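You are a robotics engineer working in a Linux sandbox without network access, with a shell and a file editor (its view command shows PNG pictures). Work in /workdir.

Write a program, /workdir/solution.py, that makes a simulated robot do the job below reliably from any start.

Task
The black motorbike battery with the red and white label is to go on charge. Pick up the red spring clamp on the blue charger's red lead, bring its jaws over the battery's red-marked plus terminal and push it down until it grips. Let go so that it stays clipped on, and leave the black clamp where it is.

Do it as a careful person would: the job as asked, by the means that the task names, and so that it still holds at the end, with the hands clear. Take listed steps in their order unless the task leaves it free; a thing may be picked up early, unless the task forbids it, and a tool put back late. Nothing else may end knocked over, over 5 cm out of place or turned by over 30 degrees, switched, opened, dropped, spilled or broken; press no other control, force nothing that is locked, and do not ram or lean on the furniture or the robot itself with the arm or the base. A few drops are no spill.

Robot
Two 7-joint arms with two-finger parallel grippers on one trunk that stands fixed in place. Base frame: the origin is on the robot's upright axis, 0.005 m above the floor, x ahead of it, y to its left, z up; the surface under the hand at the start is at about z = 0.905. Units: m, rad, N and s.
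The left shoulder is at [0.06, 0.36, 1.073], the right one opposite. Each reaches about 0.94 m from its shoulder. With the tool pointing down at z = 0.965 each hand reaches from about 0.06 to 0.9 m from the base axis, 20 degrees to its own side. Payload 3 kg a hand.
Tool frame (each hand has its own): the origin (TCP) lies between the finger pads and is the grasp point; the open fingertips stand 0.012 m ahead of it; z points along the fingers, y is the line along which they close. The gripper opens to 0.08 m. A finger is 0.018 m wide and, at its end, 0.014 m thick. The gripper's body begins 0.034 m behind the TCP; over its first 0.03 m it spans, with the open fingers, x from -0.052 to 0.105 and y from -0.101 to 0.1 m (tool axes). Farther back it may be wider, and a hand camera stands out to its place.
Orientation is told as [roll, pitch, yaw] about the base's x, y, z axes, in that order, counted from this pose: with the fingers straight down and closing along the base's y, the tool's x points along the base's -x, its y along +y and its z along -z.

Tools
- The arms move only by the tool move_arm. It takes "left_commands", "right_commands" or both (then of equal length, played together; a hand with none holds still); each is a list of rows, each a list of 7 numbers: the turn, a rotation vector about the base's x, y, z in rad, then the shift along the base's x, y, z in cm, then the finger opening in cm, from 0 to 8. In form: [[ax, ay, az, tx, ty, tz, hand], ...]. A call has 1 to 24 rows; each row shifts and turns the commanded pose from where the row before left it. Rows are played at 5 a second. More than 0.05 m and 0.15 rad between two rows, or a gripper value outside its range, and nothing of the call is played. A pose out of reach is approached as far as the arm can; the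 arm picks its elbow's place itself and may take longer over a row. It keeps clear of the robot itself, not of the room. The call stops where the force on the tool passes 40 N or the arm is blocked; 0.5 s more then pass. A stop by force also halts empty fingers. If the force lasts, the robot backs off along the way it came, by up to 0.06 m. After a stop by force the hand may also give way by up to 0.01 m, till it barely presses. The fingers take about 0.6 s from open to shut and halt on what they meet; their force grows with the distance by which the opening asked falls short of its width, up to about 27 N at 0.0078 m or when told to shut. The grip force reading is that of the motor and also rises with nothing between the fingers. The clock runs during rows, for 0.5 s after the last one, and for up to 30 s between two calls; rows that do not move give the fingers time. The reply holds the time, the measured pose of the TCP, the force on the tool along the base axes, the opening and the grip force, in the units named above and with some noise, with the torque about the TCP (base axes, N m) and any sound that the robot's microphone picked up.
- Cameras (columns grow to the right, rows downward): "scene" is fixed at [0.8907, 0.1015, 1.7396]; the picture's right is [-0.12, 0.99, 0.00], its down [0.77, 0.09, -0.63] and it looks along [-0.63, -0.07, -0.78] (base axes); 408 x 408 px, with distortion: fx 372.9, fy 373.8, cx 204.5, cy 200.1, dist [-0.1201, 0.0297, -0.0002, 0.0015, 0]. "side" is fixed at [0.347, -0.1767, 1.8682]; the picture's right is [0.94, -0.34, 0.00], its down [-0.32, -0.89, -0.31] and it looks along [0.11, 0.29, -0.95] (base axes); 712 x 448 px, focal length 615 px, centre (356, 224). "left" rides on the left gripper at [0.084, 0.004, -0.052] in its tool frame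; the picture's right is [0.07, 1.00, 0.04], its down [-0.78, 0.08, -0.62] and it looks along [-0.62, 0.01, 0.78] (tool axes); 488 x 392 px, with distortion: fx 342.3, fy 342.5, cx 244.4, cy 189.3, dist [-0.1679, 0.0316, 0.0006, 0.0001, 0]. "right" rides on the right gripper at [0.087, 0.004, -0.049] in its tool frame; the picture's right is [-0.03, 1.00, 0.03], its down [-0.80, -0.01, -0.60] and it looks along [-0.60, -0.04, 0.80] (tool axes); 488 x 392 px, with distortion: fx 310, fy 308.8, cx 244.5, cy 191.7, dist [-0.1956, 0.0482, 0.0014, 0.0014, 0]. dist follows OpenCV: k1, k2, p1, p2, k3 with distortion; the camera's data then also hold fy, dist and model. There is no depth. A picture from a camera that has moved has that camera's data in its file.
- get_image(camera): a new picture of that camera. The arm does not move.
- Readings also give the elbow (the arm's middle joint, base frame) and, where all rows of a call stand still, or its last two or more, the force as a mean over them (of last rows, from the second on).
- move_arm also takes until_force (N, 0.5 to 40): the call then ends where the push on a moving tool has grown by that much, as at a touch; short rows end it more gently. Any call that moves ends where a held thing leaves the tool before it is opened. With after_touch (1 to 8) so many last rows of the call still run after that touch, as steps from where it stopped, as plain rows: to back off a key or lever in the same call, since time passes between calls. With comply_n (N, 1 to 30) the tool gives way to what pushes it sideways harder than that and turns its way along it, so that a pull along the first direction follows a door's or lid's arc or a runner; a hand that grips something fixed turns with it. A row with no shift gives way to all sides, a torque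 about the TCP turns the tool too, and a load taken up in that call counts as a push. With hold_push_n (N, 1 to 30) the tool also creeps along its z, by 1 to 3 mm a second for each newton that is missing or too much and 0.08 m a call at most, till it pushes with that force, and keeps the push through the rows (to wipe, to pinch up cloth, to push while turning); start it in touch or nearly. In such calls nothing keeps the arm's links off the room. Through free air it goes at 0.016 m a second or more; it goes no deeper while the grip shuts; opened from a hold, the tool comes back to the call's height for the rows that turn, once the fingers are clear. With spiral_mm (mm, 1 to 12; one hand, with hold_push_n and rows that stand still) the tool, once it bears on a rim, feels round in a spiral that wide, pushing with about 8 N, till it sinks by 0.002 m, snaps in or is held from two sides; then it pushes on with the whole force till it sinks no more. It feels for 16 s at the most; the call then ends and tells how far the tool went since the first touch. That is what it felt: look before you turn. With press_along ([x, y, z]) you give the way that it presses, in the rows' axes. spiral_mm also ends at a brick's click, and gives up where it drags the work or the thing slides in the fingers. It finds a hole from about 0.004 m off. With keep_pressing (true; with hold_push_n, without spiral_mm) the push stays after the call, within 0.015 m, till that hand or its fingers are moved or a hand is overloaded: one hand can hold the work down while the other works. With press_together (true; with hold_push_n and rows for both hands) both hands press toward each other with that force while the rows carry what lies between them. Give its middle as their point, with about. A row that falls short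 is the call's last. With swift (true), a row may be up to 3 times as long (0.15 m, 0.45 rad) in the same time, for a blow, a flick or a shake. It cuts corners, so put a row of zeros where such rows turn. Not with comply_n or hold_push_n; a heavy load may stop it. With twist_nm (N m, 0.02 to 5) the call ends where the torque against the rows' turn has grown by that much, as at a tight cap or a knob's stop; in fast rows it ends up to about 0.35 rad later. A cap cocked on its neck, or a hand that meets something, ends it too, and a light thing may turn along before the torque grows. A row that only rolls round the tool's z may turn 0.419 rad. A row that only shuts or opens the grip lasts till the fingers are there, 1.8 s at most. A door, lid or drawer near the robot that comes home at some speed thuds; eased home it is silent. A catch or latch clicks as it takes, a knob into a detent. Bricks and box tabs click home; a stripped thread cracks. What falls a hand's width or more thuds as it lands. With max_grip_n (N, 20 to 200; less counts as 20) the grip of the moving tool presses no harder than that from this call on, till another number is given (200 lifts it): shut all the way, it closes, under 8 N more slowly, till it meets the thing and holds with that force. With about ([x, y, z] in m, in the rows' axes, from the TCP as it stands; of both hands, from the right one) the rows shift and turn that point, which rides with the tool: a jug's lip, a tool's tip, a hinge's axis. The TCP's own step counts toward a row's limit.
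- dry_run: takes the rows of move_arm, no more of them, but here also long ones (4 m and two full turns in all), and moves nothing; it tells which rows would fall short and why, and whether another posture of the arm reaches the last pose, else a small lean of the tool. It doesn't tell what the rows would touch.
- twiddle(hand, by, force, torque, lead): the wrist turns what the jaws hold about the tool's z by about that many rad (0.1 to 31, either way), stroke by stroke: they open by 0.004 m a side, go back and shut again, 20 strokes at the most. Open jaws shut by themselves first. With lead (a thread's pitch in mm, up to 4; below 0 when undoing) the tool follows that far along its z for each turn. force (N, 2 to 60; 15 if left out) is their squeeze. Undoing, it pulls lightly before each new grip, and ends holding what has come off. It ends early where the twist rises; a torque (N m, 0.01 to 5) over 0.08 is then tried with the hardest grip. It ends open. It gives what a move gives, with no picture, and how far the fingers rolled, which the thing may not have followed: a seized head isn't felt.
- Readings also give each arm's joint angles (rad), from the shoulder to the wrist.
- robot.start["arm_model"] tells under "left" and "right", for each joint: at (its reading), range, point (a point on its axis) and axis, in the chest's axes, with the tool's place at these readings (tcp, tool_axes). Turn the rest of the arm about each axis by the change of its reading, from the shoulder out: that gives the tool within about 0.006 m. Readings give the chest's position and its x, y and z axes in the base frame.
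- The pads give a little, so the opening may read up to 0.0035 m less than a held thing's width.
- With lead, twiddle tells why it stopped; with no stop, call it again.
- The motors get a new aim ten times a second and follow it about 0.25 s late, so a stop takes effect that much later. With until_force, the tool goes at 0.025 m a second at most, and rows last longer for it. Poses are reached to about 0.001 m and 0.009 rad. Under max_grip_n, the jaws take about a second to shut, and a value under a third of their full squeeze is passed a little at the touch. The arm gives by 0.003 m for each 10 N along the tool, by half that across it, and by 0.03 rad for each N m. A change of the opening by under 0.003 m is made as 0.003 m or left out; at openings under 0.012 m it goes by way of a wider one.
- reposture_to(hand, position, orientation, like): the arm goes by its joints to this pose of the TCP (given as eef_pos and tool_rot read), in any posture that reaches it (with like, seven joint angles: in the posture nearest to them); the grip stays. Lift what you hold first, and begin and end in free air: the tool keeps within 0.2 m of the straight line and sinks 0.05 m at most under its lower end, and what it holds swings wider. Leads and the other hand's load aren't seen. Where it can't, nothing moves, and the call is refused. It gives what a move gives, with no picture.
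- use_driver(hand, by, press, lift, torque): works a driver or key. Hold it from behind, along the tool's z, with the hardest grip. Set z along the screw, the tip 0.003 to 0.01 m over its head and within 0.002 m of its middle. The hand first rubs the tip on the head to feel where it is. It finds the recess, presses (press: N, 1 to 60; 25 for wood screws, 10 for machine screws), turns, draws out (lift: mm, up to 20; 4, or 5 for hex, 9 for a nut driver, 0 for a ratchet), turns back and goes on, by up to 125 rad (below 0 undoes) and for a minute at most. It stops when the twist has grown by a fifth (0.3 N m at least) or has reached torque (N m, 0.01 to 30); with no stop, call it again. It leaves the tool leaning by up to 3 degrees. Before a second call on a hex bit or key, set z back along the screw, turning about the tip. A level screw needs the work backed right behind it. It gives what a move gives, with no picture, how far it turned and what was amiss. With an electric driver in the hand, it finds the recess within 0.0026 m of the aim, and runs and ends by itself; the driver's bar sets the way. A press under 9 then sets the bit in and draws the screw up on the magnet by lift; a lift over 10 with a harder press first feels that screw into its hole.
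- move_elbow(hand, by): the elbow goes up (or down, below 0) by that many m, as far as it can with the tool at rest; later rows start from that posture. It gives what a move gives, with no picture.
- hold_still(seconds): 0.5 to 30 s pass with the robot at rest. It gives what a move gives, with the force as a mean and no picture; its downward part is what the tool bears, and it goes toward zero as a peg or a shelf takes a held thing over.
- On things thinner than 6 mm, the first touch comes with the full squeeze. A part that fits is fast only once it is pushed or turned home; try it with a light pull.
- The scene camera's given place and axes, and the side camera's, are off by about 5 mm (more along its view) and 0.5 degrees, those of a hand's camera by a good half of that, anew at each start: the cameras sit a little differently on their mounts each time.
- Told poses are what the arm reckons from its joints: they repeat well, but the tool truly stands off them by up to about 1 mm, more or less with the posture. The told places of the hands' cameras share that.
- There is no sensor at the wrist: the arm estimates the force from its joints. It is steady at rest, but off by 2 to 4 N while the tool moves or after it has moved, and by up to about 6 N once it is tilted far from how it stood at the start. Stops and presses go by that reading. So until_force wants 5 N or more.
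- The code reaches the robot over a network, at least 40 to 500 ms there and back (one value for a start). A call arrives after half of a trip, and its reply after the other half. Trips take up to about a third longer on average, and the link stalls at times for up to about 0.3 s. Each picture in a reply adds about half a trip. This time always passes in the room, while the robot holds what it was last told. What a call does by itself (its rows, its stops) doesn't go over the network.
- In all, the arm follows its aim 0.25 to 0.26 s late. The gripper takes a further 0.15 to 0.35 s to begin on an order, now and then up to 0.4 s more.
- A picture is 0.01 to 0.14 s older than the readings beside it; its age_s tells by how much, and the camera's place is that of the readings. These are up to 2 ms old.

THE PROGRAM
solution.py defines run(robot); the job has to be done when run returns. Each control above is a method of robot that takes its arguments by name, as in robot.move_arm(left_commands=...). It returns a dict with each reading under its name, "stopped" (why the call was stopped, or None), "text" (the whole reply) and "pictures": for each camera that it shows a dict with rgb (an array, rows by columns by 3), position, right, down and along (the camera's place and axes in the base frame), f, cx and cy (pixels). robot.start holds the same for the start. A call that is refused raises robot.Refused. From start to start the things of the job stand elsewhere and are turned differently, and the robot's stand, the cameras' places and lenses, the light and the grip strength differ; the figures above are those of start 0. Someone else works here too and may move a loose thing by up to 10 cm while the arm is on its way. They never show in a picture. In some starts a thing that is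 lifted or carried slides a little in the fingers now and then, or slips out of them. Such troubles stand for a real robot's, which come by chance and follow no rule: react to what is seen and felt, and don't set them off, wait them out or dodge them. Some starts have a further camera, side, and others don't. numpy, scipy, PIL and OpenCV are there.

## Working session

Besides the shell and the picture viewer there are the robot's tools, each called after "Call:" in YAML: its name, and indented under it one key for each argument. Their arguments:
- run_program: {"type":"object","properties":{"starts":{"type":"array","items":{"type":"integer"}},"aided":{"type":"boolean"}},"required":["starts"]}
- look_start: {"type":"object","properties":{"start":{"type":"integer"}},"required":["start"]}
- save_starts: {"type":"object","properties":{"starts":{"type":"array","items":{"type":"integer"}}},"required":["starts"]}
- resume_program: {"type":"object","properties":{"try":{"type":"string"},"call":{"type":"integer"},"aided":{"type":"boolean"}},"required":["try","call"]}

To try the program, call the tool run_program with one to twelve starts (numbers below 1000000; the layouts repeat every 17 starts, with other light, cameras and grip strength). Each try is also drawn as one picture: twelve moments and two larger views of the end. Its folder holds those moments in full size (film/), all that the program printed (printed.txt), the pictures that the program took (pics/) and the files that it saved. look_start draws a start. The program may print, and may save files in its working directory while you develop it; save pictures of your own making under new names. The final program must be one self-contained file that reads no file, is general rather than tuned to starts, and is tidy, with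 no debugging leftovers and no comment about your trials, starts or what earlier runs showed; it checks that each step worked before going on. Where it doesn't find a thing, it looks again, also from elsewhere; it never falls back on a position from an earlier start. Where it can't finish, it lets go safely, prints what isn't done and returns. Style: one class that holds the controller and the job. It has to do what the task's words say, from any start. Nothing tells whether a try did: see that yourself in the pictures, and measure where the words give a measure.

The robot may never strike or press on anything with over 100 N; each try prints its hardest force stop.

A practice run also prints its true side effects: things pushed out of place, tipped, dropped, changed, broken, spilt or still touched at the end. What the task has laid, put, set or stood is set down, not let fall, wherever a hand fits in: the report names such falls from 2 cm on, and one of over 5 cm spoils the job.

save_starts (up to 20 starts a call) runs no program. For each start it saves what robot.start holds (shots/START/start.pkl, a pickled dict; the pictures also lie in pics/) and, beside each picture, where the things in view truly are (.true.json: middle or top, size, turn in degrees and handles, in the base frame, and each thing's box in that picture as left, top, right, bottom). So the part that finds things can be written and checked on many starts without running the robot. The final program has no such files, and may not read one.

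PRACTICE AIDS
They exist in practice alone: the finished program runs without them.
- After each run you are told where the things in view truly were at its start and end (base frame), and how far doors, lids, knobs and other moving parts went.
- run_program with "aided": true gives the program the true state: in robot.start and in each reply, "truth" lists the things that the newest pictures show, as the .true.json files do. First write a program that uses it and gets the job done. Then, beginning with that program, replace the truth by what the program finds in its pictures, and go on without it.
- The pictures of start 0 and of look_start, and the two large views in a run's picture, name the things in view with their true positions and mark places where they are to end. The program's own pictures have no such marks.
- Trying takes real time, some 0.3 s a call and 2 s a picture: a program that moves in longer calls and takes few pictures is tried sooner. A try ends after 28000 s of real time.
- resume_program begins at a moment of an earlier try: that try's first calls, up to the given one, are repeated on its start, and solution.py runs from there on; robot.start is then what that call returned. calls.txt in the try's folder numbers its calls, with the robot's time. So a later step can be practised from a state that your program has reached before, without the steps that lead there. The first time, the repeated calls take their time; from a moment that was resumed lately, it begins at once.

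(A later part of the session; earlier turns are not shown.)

Call:
run_program:
  starts: [1,2,4,5,6,7,8,9,10,11,14,15]
  aided: true

```text
start 1: the program ran to its end; ended at 185 s after 105 calls; force stops 0; side effects: none; picture: runs/012_start1/film.png
truly, at the start (base frame, m): motorbike battery middle [0.616, 0.024, 0.978], turned -44.0 degrees; black charging clamp middle [0.669, 0.131, 0.948], turned -97.0 degrees; tail light bulb middle [0.656, 0.25, 0.939], turned -122.0 degrees; fuse middle [0.615, 0.139, 0.918], turned -113.0 degrees; spark test button middle [0.723, 0.306, 0.952], slid to -0.0 (shut 0.0, open 0.005); used spark plug middle [0.646, 0.361, 0.964], turned -97.0 degrees; battery pack middle [0.616, -0.23, 0.945], turned -101.0 degrees; battery pack middle [0.553, -0.349, 0.945], turned -48.0 degrees; red charging clamp middle [0.637, -0.137, 0.948], turned -97.0 degrees; new spark plug middle [0.651, 0.401, 0.964], turned -97.0 degrees; black charging lead middle [0.815, 0.082, 0.92]; spark plug stand middle [0.649, 0.381, 0.935], turned -97.0 degrees; sooty spark plug middle [0.656, 0.44, 0.964], turned -97.0 degrees; plug blast button middle [0.739, 0.435, 0.956], slid to -0.0 (shut 0.0, open 0.005); charger voltage dial middle [0.852, -0.057, 0.976], turned to 0.0 degrees (shut 0.0, open 60.0); battery charger switch middle [0.843, -0.131, 1.009], turned to -0.0 degrees (shut 0.0, open 50.0)
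truly, at the end (base frame, m): motorbike battery middle [0.616, 0.024, 0.978], turned -43.0 degrees; red charging clamp middle [0.656, -0.014, 1.073], turned -98.0 degrees; red charging lead middle [0.791, -0.082, 0.962]; black charging clamp middle [0.669, 0.131, 0.948], turned -97.0 degrees; battery charger switch middle [0.843, -0.131, 1.009], turned to -0.0 degrees (shut 0.0, open 50.0); battery pack middle [0.616, -0.23, 0.945], turned -101.0 degrees; charger voltage dial middle [0.852, -0.057, 0.976], turned to 0.0 degrees (shut 0.0, open 60.0); fuse middle [0.615, 0.139, 0.918], turned -113.0 degrees; black charging lead middle [0.815, 0.082, 0.92]; battery charger middle [0.919, -0.055, 1.013], turned -97.0 degrees; tester switch middle [0.816, -0.284, 0.986], turned to -0.0 degrees (shut 0.0, open 50.0); tail light bulb middle [0.656, 0.25, 0.939], turned -122.0 degrees; socket middle [0.521, 0.738, 0.931], turned -97.0 degrees; battery pack middle [0.553, -0.349, 0.945], turned -48.0 degrees; fuse middle [0.925, -0.334, 1.239], turned -93.0 degrees; sooty spark plug middle [0.656, 0.44, 0.964], turned -97.0 degrees
truly, parts that move: spark test button slides from 0 (shut) to 5 (open) mm: -0 at the start, -0 to -0 on the way, -0 at the end; plug blast button slides from 0 (shut) to 5 (open) mm: -0 at the start, -0 to -0 on the way, -0 at the end; charger voltage dial turns from 0 (shut) to 60 (open) degrees: 0 at the start, 0 to 0 on the way, 0 at the end; battery charger switch turns from 0 (shut) to 50 (open) degrees: -0 at the start, -0 to -0 on the way, -0 at the end; tester switch turns from 0 (shut) to 50 (open) degrees: -0 at the start, -0 to -0 on the way, -0 at the end; blue lugs drawer slides from 0 (shut) to 112 (open) mm: 0 at the start, 0 to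 0 on the way, 0 at the end; 5 a fuses drawer slides from 0 (shut) to 112 (open) mm: 0 at the start, 0 to 0 on the way, 0 at the end; jets drawer slides from 0 (shut) to 112 (open) mm: 0 at the start, 0 to 0 on the way, 0 at the end
Trying again: the hand did not get through: out of reach
The red clamp is clipped to the plus terminal.

start 2: the program ran to its end; ended at 86 s after 55 calls; force stops 0; side effects: none; picture: runs/012_start2/film.png
truly, at the start (base frame, m): motorbike battery middle [0.371, -0.05, 0.967], turned -114.0 degrees; battery pack middle [0.575, -0.312, 0.934], turned -101.0 degrees; battery pack middle [0.578, -0.221, 0.934], turned -100.0 degrees; red charging clamp middle [0.598, -0.128, 0.937], turned -97.0 degrees; black charging clamp middle [0.629, 0.14, 0.937], turned -96.0 degrees; tail light bulb middle [0.576, 0.212, 0.928], turned -96.0 degrees; tester switch middle [0.778, -0.274, 0.975], turned to -0.0 degrees (shut 0.0, open 50.0); fuse middle [0.61, 0.182, 0.907], turned -86.0 degrees; tool pack charger middle [0.667, -0.503, 0.936], turned -96.0 degrees; battery charger switch middle [0.804, -0.121, 0.998], turned to -0.0 degrees (shut 0.0, open 50.0)
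truly, at the end (base frame, m): motorbike battery middle [0.371, -0.05, 0.967], turned -114.0 degrees; red charging clamp middle [0.348, -0.1, 1.062], turned -97.0 degrees; battery pack middle [0.578, -0.221, 0.934], turned -100.0 degrees; red charging lead middle [0.618, -0.124, 0.953]; battery pack middle [0.575, -0.312, 0.934], turned -101.0 degrees; sooty spark plug middle [0.613, 0.449, 0.953], turned -96.0 degrees; new spark plug middle [0.609, 0.409, 0.953], turned -96.0 degrees; used spark plug middle [0.604, 0.37, 0.953], turned -96.0 degrees
truly, parts that move: tester switch turns from 0 (shut) to 50 (open) degrees: -0 at the start, -0 to -0 on the way, -0 at the end; battery charger switch turns from 0 (shut) to 50 (open) degrees: -0 at the start, -0 to -0 on the way, -0 at the end; charger voltage dial turns from 0 (shut) to 60 (open) degrees: 0 at the start, 0 to 0 on the way, 0 at the end; spanner drawer slides from 0 (shut) to 416 (open) mm: 0 at the start, 0 to 0 on the way, 0 at the end; socket drawer slides from 0 (shut) to 416 (open) mm: 0 at the start, 0 to 0 on the way, 0 at the end
The red clamp is clipped to the plus terminal.

start 4: the program ran to its end; ended at 102 s after 60 calls; force stops 0; side effects: none; picture: runs/012_start4/film.png
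truly, at the start (base frame, m): motorbike battery middle [0.455, -0.012, 0.966], turned -144.0 degrees; battery pack middle [0.556, -0.309, 0.933], turned -129.0 degrees; tail light bulb middle [0.614, 0.219, 0.928], turned -95.0 degrees; battery pack middle [0.628, -0.213, 0.933], turned -99.0 degrees; black charging clamp middle [0.669, 0.15, 0.937], turned -95.0 degrees; fuse middle [0.613, 0.175, 0.907], turned -50.0 degrees; red charging clamp middle [0.646, -0.119, 0.937], turned -95.0 degrees; used spark plug middle [0.638, 0.378, 0.953], turned -95.0 degrees; spark test button middle [0.716, 0.326, 0.94], slid to -0.0 (shut 0.0, open 0.005); new spark plug middle [0.641, 0.418, 0.953], turned -95.0 degrees; spark plug stand middle [0.639, 0.398, 0.923], turned -95.0 degrees
truly, at the end (base frame, m): motorbike battery middle [0.454, -0.012, 0.966], turned -144.0 degrees; red charging clamp middle [0.41, -0.045, 1.061], turned -95.0 degrees; red charging lead middle [0.675, -0.087, 0.952]; battery pack middle [0.628, -0.213, 0.933], turned -99.0 degrees; battery pack middle [0.556, -0.309, 0.933], turned -129.0 degrees; socket middle [0.498, 0.751, 0.919], turned -95.0 degrees; sooty spark plug middle [0.644, 0.458, 0.953], turned -95.0 degrees; new spark plug middle [0.641, 0.418, 0.953], turned -95.0 degrees
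truly, parts that move: spark test button slides from 0 (shut) to 5 (open) mm: -0 at the start, -0 to -0 on the way, -0 at the end; battery charger switch turns from 0 (shut) to 50 (open) degrees: -0 at the start, -0 to -0 on the way, -0 at the end; charger voltage dial turns from 0 (shut) to 60 (open) degrees: 0 at the start, 0 to 0 on the way, 0 at the end; socket drawer slides from 0 (shut) to 416 (open) mm: 0 at the start, 0 to 0 on the way, 0 at the end; tester switch turns from 0 (shut) to 50 (open) degrees: -0 at the start, -0 to -0 on the way, -0 at the end; blue lugs drawer slides from 0 (shut) to 112 (open) mm: 0 at the start, 0 to 0 on the way, 0 at the end; 5 a fuses drawer slides from 0 (shut) to 112 (open) mm: 0 at the start, 0 to 0 on the way, 0 at the end; yellow lugs drawer slides from 0 (shut) to 112 (open) mm: 0 at the start, 0 to 0 on the way, 0 at the end
The red clamp is clipped to the plus terminal.

start 5: the program ran to its end; ended at 97 s after 55 calls; force stops 0; side effects: none; picture: runs/012_start5/film.png
truly, at the start (base frame, m): motorbike battery middle [0.455, 0.086, 0.973], turned 151.0 degrees; black charging clamp middle [0.607, 0.2, 0.944], turned -90.0 degrees; spark test button middle [0.64, 0.38, 0.947], slid to -0.0 (shut 0.0, open 0.005); tail light bulb middle [0.482, 0.289, 0.935], turned -143.0 degrees; fuse middle [0.583, 0.26, 0.914], turned -101.0 degrees; used spark plug middle [0.558, 0.425, 0.96], turned -90.0 degrees; battery pack middle [0.585, -0.255, 0.94], turned -84.0 degrees; battery pack middle [0.595, -0.165, 0.94], turned -94.0 degrees; new spark plug middle [0.558, 0.465, 0.96], turned -90.0 degrees; spark plug stand middle [0.558, 0.445, 0.93], turned -90.0 degrees; black charging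 lead middle [0.757, 0.167, 0.915]; red charging clamp middle [0.606, -0.07, 0.944], turned -90.0 degrees; sooty spark plug middle [0.558, 0.505, 0.96], turned -90.0 degrees; plug blast button middle [0.641, 0.51, 0.951], slid to -0.0 (shut 0.0, open 0.005); tester switch middle [0.8, -0.196, 0.982], turned to -0.0 degrees (shut 0.0, open 50.0); charger voltage dial middle [0.81, 0.034, 0.971], turned to 0.0 degrees (shut 0.0, open 60.0)
truly, at the end (base frame, m): motorbike battery middle [0.455, 0.086, 0.973], turned 151.0 degrees; red charging clamp middle [0.406, 0.113, 1.068], turned -91.0 degrees; tail light bulb middle [0.482, 0.289, 0.935], turned -143.0 degrees; black charging clamp middle [0.607, 0.2, 0.944], turned -90.0 degrees; sooty spark plug middle [0.558, 0.505, 0.96], turned -90.0 degrees; red charging lead middle [0.656, 0.027, 0.956]; new spark plug middle [0.558, 0.465, 0.96], turned -90.0 degrees; used spark plug middle [0.558, 0.425, 0.96], turned -90.0 degrees; fuse middle [0.583, 0.26, 0.914], turned -101.0 degrees; spark plug stand middle [0.558, 0.445, 0.93], turned -90.0 degrees; socket middle [0.389, 0.786, 0.926], turned -90.0 degrees; plug blast button middle [0.641, 0.51, 0.951], slid to -0.0 (shut 0.0, open 0.005); battery pack middle [0.595, -0.165, 0.94], turned -94.0 degrees; soldering iron middle [0.629, 0.813, 0.95], turned -90.0 degrees
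truly, parts that move: spark test button slides from 0 (shut) to 5 (open) mm: -0 at the start, -0 to -0 on the way, -0 at the end; plug blast button slides from 0 (shut) to 5 (open) mm: -0 at the start, -0 to -0 on the way, -0 at the end; tester switch turns from 0 (shut) to 50 (open) degrees: -0 at the start, -0 to -0 on the way, -0 at the end; charger voltage dial turns from 0 (shut) to 60 (open) degrees: 0 at the start, 0 to 0 on the way, 0 at the end; battery charger switch turns from 0 (shut) to 50 (open) degrees: -0 at the start, -0 to -0 on the way, -0 at the end; socket drawer slides from 0 (shut) to 416 (open) mm: 0 at the start, 0 to 0 on the way, 0 at the end; spanner drawer slides from 0 (shut) to 416 (open) mm: 0 at the start, 0 to 0 on the way, 0 at the end
The red clamp is clipped to the plus terminal.

start 6: the program ran to its end; ended at 369 s after 246 calls; force stops 0; side effects: none; picture: runs/012_start6/film.png
truly, at the start (base frame, m): motorbike battery middle [0.683, 0.027, 0.973], turned 133.0 degrees; tail light bulb middle [0.553, 0.177, 0.935], turned -149.0 degrees; black charging clamp middle [0.646, 0.15, 0.944], turned -91.0 degrees; battery pack middle [0.632, -0.214, 0.94], turned -95.0 degrees; battery pack middle [0.593, -0.326, 0.94], turned -106.0 degrees; fuse middle [0.591, 0.245, 0.914], turned -122.0 degrees; red charging clamp middle [0.643, -0.12, 0.944], turned -91.0 degrees; used spark plug middle [0.598, 0.376, 0.96], turned -91.0 degrees; spark test button middle [0.68, 0.33, 0.947], slid to -0.0 (shut 0.0, open 0.005); new spark plug middle [0.598, 0.416, 0.96], turned -91.0 degrees; spark plug stand middle [0.598, 0.396, 0.93], turned -91.0 degrees; tester switch middle [0.836, -0.247, 0.982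], turned to -0.0 degrees (shut 0.0, open 50.0); sooty spark plug middle [0.599, 0.456, 0.96], turned -91.0 degrees; black charging lead middle [0.796, 0.117, 0.915]; battery charger switch middle [0.847, -0.092, 1.004], turned to -0.0 degrees (shut 0.0, open 50.0); plug blast button middle [0.681, 0.46, 0.951], slid to -0.0 (shut 0.0, open 0.005)
truly, at the end (base frame, m): motorbike battery middle [0.683, 0.027, 0.973], turned 133.0 degrees; red charging clamp middle [0.532, -0.112, 0.946], turned -103.0 degrees; battery pack middle [0.632, -0.214, 0.94], turned -95.0 degrees; battery pack middle [0.593, -0.326, 0.94], turned -106.0 degrees; red charging lead middle [0.742, -0.124, 0.916]; black charging clamp middle [0.646, 0.15, 0.944], turned -91.0 degrees; tail light bulb middle [0.553, 0.177, 0.935], turned -149.0 degrees; battery charger switch middle [0.847, -0.092, 1.004], turned to -0.0 degrees (shut 0.0, open 50.0); spanner drawer middle [0.464, -0.333, 0.776], slid to 0.0 (shut 0.0, open 0.416); tester switch middle [0.836, -0.247, 0.982], turned to -0.0 degrees (shut 0.0, open 50.0); charger voltage dial middle [0.848, -0.017, 0.971], turned to 0.0 degrees (shut 0.0, open 60.0); black charging lead middle [0.796, 0.117, 0.915]; fuse middle [0.591, 0.245, 0.914], turned -122.0 degrees; sooty spark plug middle [0.599, 0.456, 0.96], turned -91.0 degrees; battery charger middle [0.915, -0.007, 1.008], turned -91.0 degrees; new spark plug middle [0.598, 0.416, 0.96], turned -91.0 degrees
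truly, parts that move: spark test button slides from 0 (shut) to 5 (open) mm: -0 at the start, -0 to -0 on the way, -0 at the end; tester switch turns from 0 (shut) to 50 (open) degrees: -0 at the start, -0 to -0 on the way, -0 at the end; battery charger switch turns from 0 (shut) to 50 (open) degrees: -0 at the start, -0 to -0 on the way, -0 at the end; plug blast button slides from 0 (shut) to 5 (open) mm: -0 at the start, -0 to -0 on the way, -0 at the end; charger voltage dial turns from 0 (shut) to 60 (open) degrees: 0 at the start, 0 to 0 on the way, 0 at the end; spanner drawer slides from 0 (shut) to 416 (open) mm: 0 at the start, 0 to 0 on the way, 0 at the end
ery's marks are not in sight
Trying again: the battery's marks are not in sight
Trying again: the battery's marks are not in sight
Trying again: the battery's marks are not in sight
Trying again: the battery's marks are not in sight
Trying again: the battery's marks are not in sight
Trying again: the battery's marks are not in sight
Trying again: the battery's marks are not in sight
Trying again: the battery's marks are not in sight
Trying again: the battery's marks are not in sight
Trying again: the battery's marks are not in sight
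Not done: the red clamp is not clipped to the plus terminal.

start 7: the program ran to its end; ended at 86 s after 55 calls; force stops 0; side effects: none; picture: runs/012_start7/film.png
truly, at the start (base frame, m): motorbike battery middle [0.401, 0.073, 0.975], turned -169.0 degrees; battery pack middle [0.58, -0.164, 0.942], turned -92.0 degrees; red charging clamp middle [0.586, -0.069, 0.945], turned -88.0 degrees; used spark plug middle [0.515, 0.423, 0.961], turned -88.0 degrees; tail light bulb middle [0.444, 0.282, 0.936], turned -94.0 degrees; spark test button middle [0.599, 0.382, 0.949], slid to -0.0 (shut 0.0, open 0.005); black charging clamp middle [0.575, 0.201, 0.945], turned -87.0 degrees; battery pack middle [0.574, -0.255, 0.942], turned -82.0 degrees; new spark plug middle [0.513, 0.463, 0.961], turned -88.0 degrees; fuse middle [0.551, 0.3, 0.915], turned -131.0 degrees; spark plug stand middle [0.514, 0.443, 0.932], turned -88.0 degrees; sooty spark plug middle [0.511, 0.503, 0.961], turned -88.0 degrees; plug blast button middle [0.594, 0.512, 0.953], slid to -0.0 (shut 0.0, open 0.005); open parts bin middle [0.93, 0.352, 1.228], turned -88.0 degrees; battery charger switch middle [0.788, -0.03, 1.005], turned to -0.0 degrees (shut 0.0, open 50.0); tester switch middle [0.786, -0.185, 0.983], turned to -0.0 degrees (shut 0.0, open 50.0)
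truly, at the end (base frame, m): motorbike battery middle [0.401, 0.073, 0.975], turned -169.0 degrees; red charging clamp middle [0.347, 0.062, 1.07], turned -88.0 degrees; sooty spark plug middle [0.511, 0.503, 0.961], turned -88.0 degrees; new spark plug middle [0.513, 0.463, 0.961], turned -88.0 degrees; used spark plug middle [0.515, 0.423, 0.961], turned -88.0 degrees; red charging lead middle [0.616, 0.011, 0.961]; plug blast button middle [0.594, 0.512, 0.953], slid to -0.0 (shut 0.0, open 0.005); tail light bulb middle [0.444, 0.282, 0.936], turned -94.0 degrees; spark plug stand middle [0.514, 0.443, 0.932], turned -88.0 degrees; black charging clamp middle [0.575, 0.201, 0.945], turned -87.0 degrees; battery pack middle [0.58, -0.164, 0.942], turned -92.0 degrees; spark test button middle [0.599, 0.382, 0.949], slid to -0.0 (shut 0.0, open 0.005)
truly, parts that move: spark test button slides from 0 (shut) to 5 (open) mm: -0 at the start, -0 to -0 on the way, -0 at the end; plug blast button slides from 0 (shut) to 5 (open) mm: -0 at the start, -0 to -0 on the way, -0 at the end; battery charger switch turns from 0 (shut) to 50 (open) degrees: -0 at the start, -0 to -0 on the way, -0 at the end; tester switch turns from 0 (shut) to 50 (open) degrees: -0 at the start, -0 to -0 on the way, -0 at the end; socket drawer slides from 0 (shut) to 416 (open) mm: 0 at the start, 0 to 0 on the way, 0 at the end; charger voltage dial turns from 0 (shut) to 60 (open) degrees: 0 at the start, 0 to 0 on the way, 0 at the end; spanner drawer slides from 0 (shut) to 416 (open) mm: 0 at the start, 0 to 0 on the way, 0 at the end
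The red clamp is clipped to the plus terminal.

start 8: the program ran to its end; ended at 76 s after 55 calls; force stops 0; side effects: none; picture: runs/012_start8/film.png
truly, at the start (base frame, m): motorbike battery middle [0.499, 0.114, 0.964], turned -99.0 degrees; tail light bulb middle [0.557, 0.238, 0.925], turned -116.0 degrees; used spark plug middle [0.575, 0.415, 0.95], turned -84.0 degrees; battery pack middle [0.673, -0.168, 0.931], turned -88.0 degrees; black charging clamp middle [0.647, 0.196, 0.934], turned -84.0 degrees; battery pack middle [0.672, -0.258, 0.931], turned -78.0 degrees; new spark plug middle [0.571, 0.455, 0.95], turned -84.0 degrees; spark test button middle [0.661, 0.379, 0.938], slid to -0.0 (shut 0.0, open 0.005); fuse middle [0.595, 0.212, 0.904], turned -106.0 degrees; red charging clamp middle [0.673, -0.072, 0.934], turned -84.0 degrees; spark plug stand middle [0.573, 0.435, 0.921], turned -84.0 degrees; sooty spark plug middle [0.567, 0.495, 0.95], turned -84.0 degrees; plug blast button middle [0.649, 0.508, 0.942], slid to -0.0 (shut 0.0, open 0.005)
truly, at the end (base frame, m): motorbike battery middle [0.499, 0.114, 0.964], turned -99.0 degrees; red charging clamp middle [0.491, 0.059, 1.059], turned -85.0 degrees; tail light bulb middle [0.557, 0.238, 0.925], turned -116.0 degrees; black charging clamp middle [0.647, 0.196, 0.934], turned -84.0 degrees; fuse middle [0.595, 0.212, 0.904], turned -106.0 degrees; red charging lead middle [0.73, 0.017, 0.946]; sooty spark plug middle [0.567, 0.495, 0.95], turned -84.0 degrees; battery pack middle [0.673, -0.168, 0.931], turned -88.0 degrees; new spark plug middle [0.571, 0.455, 0.95], turned -84.0 degrees; socket middle [0.37, 0.757, 0.917], turned -84.0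 degrees; used spark plug middle [0.575, 0.415, 0.95], turned -84.0 degrees; plug blast button middle [0.649, 0.508, 0.942], slid to -0.0 (shut 0.0, open 0.005); spark plug stand middle [0.573, 0.435, 0.921], turned -84.0 degrees; battery pack middle [0.672, -0.258, 0.931], turned -78.0 degrees; soldering iron middle [0.606, 0.809, 0.941], turned -84.0 degrees
truly, parts that move: spark test button slides from 0 (shut) to 5 (open) mm: -0 at the start, -0 to -0 on the way, -0 at the end; plug blast button slides from 0 (shut) to 5 (open) mm: -0 at the start, -0 to -0 on the way, -0 at the end; socket drawer slides from 0 (shut) to 416 (open) mm: 0 at the start, 0 to 0 on the way, 0 at the end; charger voltage dial turns from 0 (shut) to 60 (open) degrees: 0 at the start, 0 to 0 on the way, 0 at the end; battery charger switch turns from 0 (shut) to 50 (open) degrees: -0 at the start, -0 to -0 on the way, -0 at the end; tester switch turns from 0 (shut) to 50 (open) degrees: -0 at the start, -0 to -0 on the way, -0 at the end; spanner drawer slides from 0 (shut) to 416 (open) mm: 0 at the start, 0 to 0 on the way, 0 at the end
The red clamp is clipped to the plus terminal.

start 9: the program ran to its end; ended at 159 s after 84 calls; force stops 0; side effects: none; picture: runs/012_start9/film.png
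truly, at the start (base frame, m): motorbike battery middle [0.649, 0.065, 0.976], turned -167.0 degrees; battery pack middle [0.674, -0.188, 0.943], turned -90.0 degrees; battery pack middle [0.637, -0.319, 0.943], turned -27.0 degrees; red charging clamp middle [0.677, -0.092, 0.946], turned -86.0 degrees; tail light bulb middle [0.588, 0.18, 0.937], turned -70.0 degrees; tester switch middle [0.88, -0.202, 0.984], turned to -0.0 degrees (shut 0.0, open 50.0); black charging clamp middle [0.656, 0.177, 0.946], turned -86.0 degrees; fuse middle [0.604, 0.252, 0.916], turned -132.0 degrees; battery charger switch middle [0.877, -0.047, 1.007], turned to -0.0 degrees (shut 0.0, open 50.0); used spark plug middle [0.589, 0.398, 0.962], turned -86.0 degrees; spark test button middle [0.674, 0.359, 0.95], slid to -0.0 (shut 0.0, open 0.005); new spark plug middle [0.586, 0.438, 0.962], turned -86.0 degrees; 5 a fuses drawer middle [1.046, -0.234, 1.25], slid to 0.0 (shut 0.0, open 0.112); red charging lead middle [0.825, -0.067, 0.918]; blue lugs drawer middle [1.046, -0.234, 1.322], slid to 0.0 (shut 0.0, open 0.112); spark plug stand middle [0.587, 0.418, 0.933], turned -86.0 degrees
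truly, at the end (base frame, m): motorbike battery middle [0.649, 0.065, 0.976], turned -167.0 degrees; red charging clamp middle [0.596, 0.053, 1.071], turned -86.0 degrees; tail light bulb middle [0.588, 0.18, 0.937], turned -70.0 degrees; black charging clamp middle [0.656, 0.177, 0.946], turned -86.0 degrees; red charging lead middle [0.789, 0.005, 0.979]; battery pack middle [0.674, -0.188, 0.943], turned -90.0 degrees; fuse middle [0.604, 0.252, 0.916], turned -132.0 degrees; battery charger switch middle [0.877, -0.047, 1.007], turned to -0.0 degrees (shut 0.0, open 50.0); socket middle [0.392, 0.744, 0.929], turned -86.0 degrees; sooty spark plug middle [0.583, 0.477, 0.962], turned -86.0 degrees; charger voltage dial middle [0.872, 0.028, 0.974], turned to 0.0 degrees (shut 0.0, open 60.0); new spark plug middle [0.586, 0.438, 0.962], turned -86.0 degrees; black charging lead middle [0.808, 0.157, 0.918]; used spark plug middle [0.589, 0.398, 0.962], turned -86.0 degrees; spark plug stand middle [0.587, 0.418, 0.933], turned -86.0 degrees; plug blast button middle [0.665, 0.489, 0.954], slid to -0.0 (shut 0.0, open 0.005)
truly, parts that move: tester switch turns from 0 (shut) to 50 (open) degrees: -0 at the start, -0 to -0 on the way, -0 at the end; battery charger switch turns from 0 (shut) to 50 (open) degrees: -0 at the start, -0 to -0 on the way, -0 at the end; spark test button slides from 0 (shut) to 5 (open) mm: -0 at the start, -0 to -0 on the way, -0 at the end; 5 a fuses drawer slides from 0 (shut) to 112 (open) mm: 0 at the start, 0 to 0 on the way, 0 at the end; blue lugs drawer slides from 0 (shut) to 112 (open) mm: 0 at the start, 0 to 0 on the way, 0 at the end; plug blast button slides from 0 (shut) to 5 (open) mm: -0 at the start, -0 to -0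 on the way, -0 at the end; charger voltage dial turns from 0 (shut) to 60 (open) degrees: 0 at the start, 0 to 0 on the way, 0 at the end
Trying again: the clamp slipped out of the fingers
The red clamp is clipped to the plus terminal.

start 10: the program ran to its end; ended at 84 s after 55 calls; force stops 0; side effects: none; picture: runs/012_start10/film.png
truly, at the start (base frame, m): motorbike battery middle [0.414, 0.134, 0.97], turned -40.0 degrees; battery pack middle [0.639, -0.159, 0.937], turned -91.0 degrees; red charging clamp middle [0.644, -0.063, 0.941], turned -87.0 degrees; battery pack middle [0.633, -0.249, 0.937], turned -81.0 degrees; used spark plug middle [0.57, 0.429, 0.957], turned -87.0 degrees; tail light bulb middle [0.577, 0.254, 0.932], turned -76.0 degrees; new spark plug middle [0.568, 0.469, 0.957], turned -87.0 degrees; spark test button middle [0.654, 0.388, 0.944], slid to -0.0 (shut 0.0, open 0.005); spark plug stand middle [0.569, 0.449, 0.927], turned -87.0 degrees; sooty spark plug middle [0.566, 0.509, 0.957], turned -87.0 degrees; black charging clamp middle [0.631, 0.206, 0.941], turned -87.0 degrees; fuse middle [0.627, 0.304, 0.911], turned -68.0 degrees; plug blast button middle [0.648, 0.518, 0.948], slid to -0.0 (shut 0.0, open 0.005); tester switch middle [0.845, -0.179, 0.979], turned to -0.0 degrees (shut 0.0, open 50.0); battery charger switch middle [0.846, -0.024, 1.001], turned to -0.0 degrees (shut 0.0, open 50.0)
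truly, at the end (base frame, m): motorbike battery middle [0.414, 0.134, 0.97], turned -40.0 degrees; red charging clamp middle [0.456, 0.098, 1.065], turned -88.0 degrees; tail light bulb middle [0.577, 0.254, 0.932], turned -76.0 degrees; black charging clamp middle [0.631, 0.206, 0.941], turned -87.0 degrees; red charging lead middle [0.699, 0.033, 0.951]; sooty spark plug middle [0.566, 0.509, 0.957], turned -87.0 degrees; new spark plug middle [0.568, 0.469, 0.957], turned -87.0 degrees; used spark plug middle [0.57, 0.429, 0.957], turned -87.0 degrees; battery pack middle [0.639, -0.159, 0.937], turned -91.0 degrees; socket middle [0.383, 0.78, 0.923], turned -87.0 degrees; spark plug stand middle [0.569, 0.449, 0.927], turned -87.0 degrees; plug blast button middle [0.648, 0.518, 0.948], slid to -0.0 (shut 0.0, open 0.005); fuse middle [0.627, 0.304, 0.911], turned -68.0 degrees
truly, parts that move: spark test button slides from 0 (shut) to 5 (open) mm: -0 at the start, -0 to -0 on the way, -0 at the end; plug blast button slides from 0 (shut) to 5 (open) mm: -0 at the start, -0 to -0 on the way, -0 at the end; tester switch turns from 0 (shut) to 50 (open) degrees: -0 at the start, -0 to -0 on the way, -0 at the end; battery charger switch turns from 0 (shut) to 50 (open) degrees: -0 at the start, -0 to -0 on the way, -0 at the end; socket drawer slides from 0 (shut) to 416 (open) mm: 0 at the start, 0 to 0 on the way, 0 at the end; charger voltage dial turns from 0 (shut) to 60 (open) degrees: 0 at the start, 0 to 0 on the way, 0 at the end; spanner drawer slides from 0 (shut) to 416 (open) mm: 0 at the start, 0 to 0 on the way, 0 at the end
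The red clamp is clipped to the plus terminal.

start 11: the program ran to its end; ended at 79 s after 60 calls; force stops 0; side effects: none; picture: runs/012_start11/film.png
truly, at the start (base frame, m): motorbike battery middle [0.495, 0.066, 0.963], turned 101.0 degrees; battery pack middle [0.616, -0.273, 0.93], turned -36.0 degrees; battery pack middle [0.67, -0.143, 0.93], turned -88.0 degrees; red charging clamp middle [0.67, -0.047, 0.933], turned -84.0 degrees; tail light bulb middle [0.531, 0.283, 0.924], turned -123.0 degrees; tester switch middle [0.877, -0.151, 0.971], turned to -0.0 degrees (shut 0.0, open 50.0); used spark plug middle [0.568, 0.44, 0.949], turned -84.0 degrees; black charging clamp middle [0.642, 0.222, 0.933], turned -84.0 degrees; fuse middle [0.584, 0.303, 0.903], turned -42.0 degrees; tool pack charger middle [0.817, -0.399, 0.932], turned -84.0 degrees; new spark plug middle [0.564, 0.48, 0.949], turned -84.0 degrees; battery charger switch middle [0.869, 0.004, 0.993], turned to -0.0 degrees (shut 0.0, open 50.0); spark test button middle [0.655, 0.404, 0.937], slid to -0.0 (shut 0.0, open 0.005); spark plug stand middle [0.566, 0.46, 0.92], turned -84.0 degrees; sooty spark plug middle [0.56, 0.52, 0.949], turned -84.0 degrees
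truly, at the end (base frame, m): motorbike battery middle [0.495, 0.066, 0.963], turned 101.0 degrees; red charging clamp middle [0.485, 0.12, 1.058], turned -85.0 degrees; tail light bulb middle [0.531, 0.283, 0.924], turned -123.0 degrees; black charging clamp middle [0.642, 0.222, 0.933], turned -84.0 degrees; red charging lead middle [0.726, 0.059, 0.945]; sooty spark plug middle [0.56, 0.52, 0.949], turned -84.0 degrees; fuse middle [0.584, 0.303, 0.903], turned -42.0 degrees; new spark plug middle [0.564, 0.48, 0.949], turned -84.0 degrees; used spark plug middle [0.568, 0.44, 0.949], turned -84.0 degrees; battery pack middle [0.67, -0.143, 0.93], turned -88.0 degrees; spark plug stand middle [0.566, 0.46, 0.92], turned -84.0 degrees; socket middle [0.362, 0.78, 0.916], turned -84.0 degrees; plug blast button middle [0.642, 0.533, 0.941], slid to -0.0 (shut 0.0, open 0.005)
truly, parts that move: tester switch turns from 0 (shut) to 50 (open) degrees: -0 at the start, -0 to -0 on the way, -0 at the end; battery charger switch turns from 0 (shut) to 50 (open) degrees: -0 at the start, -0 to -0 on the way, -0 at the end; spark test button slides from 0 (shut) to 5 (open) mm: -0 at the start, -0 to -0 on the way, -0 at the end; plug blast button slides from 0 (shut) to 5 (open) mm: -0 at the start, -0 to -0 on the way, -0 at the end; charger voltage dial turns from 0 (shut) to 60 (open) degrees: 0 at the start, 0 to 0 on the way, 0 at the end; socket drawer slides from 0 (shut) to 416 (open) mm: 0 at the start, 0 to 0 on the way, 0 at the end; spanner drawer slides from 0 (shut) to 416 (open) mm: 0 at the start, 0 to 0 on the way, 0 at the end
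The red clamp is clipped to the plus terminal.

start 14: the program ran to its end; ended at 78 s after 56 calls; force stops 0; side effects: none; picture: runs/012_start14/film.png
truly, at the start (base frame, m): motorbike battery middle [0.575, 0.104, 0.982], turned -72.0 degrees; tail light bulb middle [0.639, 0.206, 0.943], turned -64.0 degrees; black charging clamp middle [0.701, 0.195, 0.952], turned -95.0 degrees; used spark plug middle [0.671, 0.423, 0.968], turned -95.0 degrees; spark test button middle [0.749, 0.371, 0.956], slid to -0.0 (shut 0.0, open 0.005); fuse middle [0.688, 0.276, 0.922], turned -51.0 degrees; battery pack middle [0.602, -0.282, 0.949], turned -77.0 degrees; new spark plug middle [0.675, 0.463, 0.968], turned -95.0 degrees; battery pack middle [0.657, -0.168, 0.949], turned -99.0 degrees; spark plug stand middle [0.673, 0.443, 0.939], turned -95.0 degrees; sooty spark plug middle [0.679, 0.503, 0.968], turned -95.0 degrees; red charging clamp middle [0.676, -0.074, 0.952], turned -95.0 degrees; plug blast button middle [0.761, 0.5, 0.96], slid to -0.0 (shut 0.0, open 0.005); black charging lead middle [0.847, 0.149, 0.923]; tester switch middle [0.859, -0.217, 0.99], turned to -0.0 degrees (shut 0.0, open 50.0)
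truly, at the end (base frame, m): motorbike battery middle [0.575, 0.104, 0.982], turned -72.0 degrees; red charging clamp middle [0.593, 0.052, 1.077], turned -97.0 degrees; battery pack middle [0.657, -0.168, 0.949], turned -99.0 degrees; tail light bulb middle [0.639, 0.206, 0.943], turned -64.0 degrees; red charging lead middle [0.783, -0.015, 0.964]; black charging clamp middle [0.701, 0.195, 0.952], turned -95.0 degrees; battery charger switch middle [0.881, -0.063, 1.013], turned to -0.0 degrees (shut 0.0, open 50.0); battery pack middle [0.602, -0.282, 0.949], turned -77.0 degrees; charger voltage dial middle [0.889, 0.012, 0.98], turned to 0.0 degrees (shut 0.0, open 60.0); fuse middle [0.688, 0.276, 0.922], turned -51.0 degrees; socket middle [0.535, 0.797, 0.935], turned -95.0 degrees; sooty spark plug middle [0.679, 0.503, 0.968], turned -95.0 degrees; new spark plug middle [0.675, 0.463, 0.968], turned -95.0 degrees; black charging lead middle [0.847, 0.149, 0.923]; used spark plug middle [0.671, 0.423, 0.968], turned -95.0 degrees; tester switch middle [0.859, -0.217, 0.99], turned to -0.0 degrees (shut 0.0, open 50.0)
truly, parts that move: spark test button slides from 0 (shut) to 5 (open) mm: -0 at the start, -0 to -0 on the way, -0 at the end; plug blast button slides from 0 (shut) to 5 (open) mm: -0 at the start, -0 to -0 on the way, -0 at the end; tester switch turns from 0 (shut) to 50 (open) degrees: -0 at the start, -0 to -0 on the way, -0 at the end; charger voltage dial turns from 0 (shut) to 60 (open) degrees: 0 at the start, 0 to 0 on the way, 0 at the end; battery charger switch turns from 0 (shut) to 50 (open) degrees: -0 at the start, -0 to -0 on the way, -0 at the end; socket drawer slides from 0 (shut) to 416 (open) mm: 0 at the start, 0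 to 0 on the way, 0 at the end; spanner drawer slides from 0 (shut) to 416 (open) mm: 0 at the start, 0 to 0 on the way, 0 at the end
The red clamp is clipped to the plus terminal.

start 15: the program ran to its end; ended at 90 s after 55 calls; force stops 0; side effects: none; picture: runs/012_start15/film.png
truly, at the start (base frame, m): motorbike battery middle [0.405, 0.066, 0.967], turned 0.0 degrees; black charging clamp middle [0.608, 0.206, 0.938], turned -84.0 degrees; tail light bulb middle [0.541, 0.265, 0.929], turned -84.0 degrees; battery pack middle [0.632, -0.249, 0.934], turned -78.0 degrees; battery pack middle [0.633, -0.158, 0.934], turned -88.0 degrees; fuse middle [0.605, 0.298, 0.908], turned -32.0 degrees; spark test button middle [0.622, 0.389, 0.941], slid to -0.0 (shut 0.0, open 0.005); red charging clamp middle [0.634, -0.062, 0.938], turned -85.0 degrees; used spark plug middle [0.536, 0.425, 0.954], turned -84.0 degrees; tester switch middle [0.84, -0.168, 0.976], turned to -0.0 degrees (shut 0.0, open 50.0); new spark plug middle [0.532, 0.465, 0.954], turned -84.0 degrees; spark plug stand middle [0.534, 0.445, 0.924], turned -84.0 degrees; black charging lead middle [0.76, 0.189, 0.909]; sooty spark plug middle [0.528, 0.505, 0.954], turned -84.0 degrees; battery charger switch middle [0.834, -0.013, 0.998], turned to -0.0 degrees (shut 0.0, open 50.0); plug blast button middle [0.61, 0.518, 0.945], slid to -0.0 (shut 0.0, open 0.005)
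truly, at the end (base frame, m): motorbike battery middle [0.405, 0.066, 0.967], turned 0.0 degrees; red charging clamp middle [0.46, 0.067, 1.062], turned -85.0 degrees; black charging clamp middle [0.608, 0.206, 0.938], turned -84.0 degrees; red charging lead middle [0.694, 0.026, 0.949]; sooty spark plug middle [0.528, 0.505, 0.954], turned -84.0 degrees; tail light bulb middle [0.541, 0.265, 0.929], turned -84.0 degrees; new spark plug middle [0.532, 0.465, 0.954], turned -84.0 degrees; battery pack middle [0.633, -0.158, 0.934], turned -88.0 degrees; used spark plug middle [0.536, 0.425, 0.954], turned -84.0 degrees; plug blast button middle [0.61, 0.518, 0.945], slid to -0.0 (shut 0.0, open 0.005); spark plug stand middle [0.534, 0.445, 0.924], turned -84.0 degrees; socket middle [0.332, 0.767, 0.92], turned -84.0 degrees; soldering iron middle [0.568, 0.819, 0.944], turned -84.0 degrees; fuse middle [0.605, 0.298, 0.908], turned -32.0 degrees; battery pack middle [0.632, -0.249, 0.934], turned -78.0 degrees; spark test button middle [0.622, 0.389, 0.941], slid to -0.0 (shut 0.0, open 0.005)
truly, parts that move: spark test button slides from 0 (shut) to 5 (open) mm: -0 at the start, -0 to -0 on the way, -0 at the end; tester switch turns from 0 (shut) to 50 (open) degrees: -0 at the start, -0 to -0 on the way, -0 at the end; battery charger switch turns from 0 (shut) to 50 (open) degrees: -0 at the start, -0 to -0 on the way, -0 at the end; plug blast button slides from 0 (shut) to 5 (open) mm: -0 at the start, -0 to -0 on the way, -0 at the end; 5 a fuses drawer slides from 0 (shut) to 112 (open) mm: 0 at the start, 0 to 0 on the way, 0 at the end; socket drawer slides from 0 (shut) to 416 (open) mm: 0 at the start, 0 to 0 on the way, 0 at the end; charger voltage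 dial turns from 0 (shut) to 60 (open) degrees: 0 at the start, 0 to 0 on the way, 0 at the end; spanner drawer slides from 0 (shut) to 416 (open) mm: 0 at the start, 0 to 0 on the way, 0 at the end
The red clamp is clipped to the plus terminal.
```

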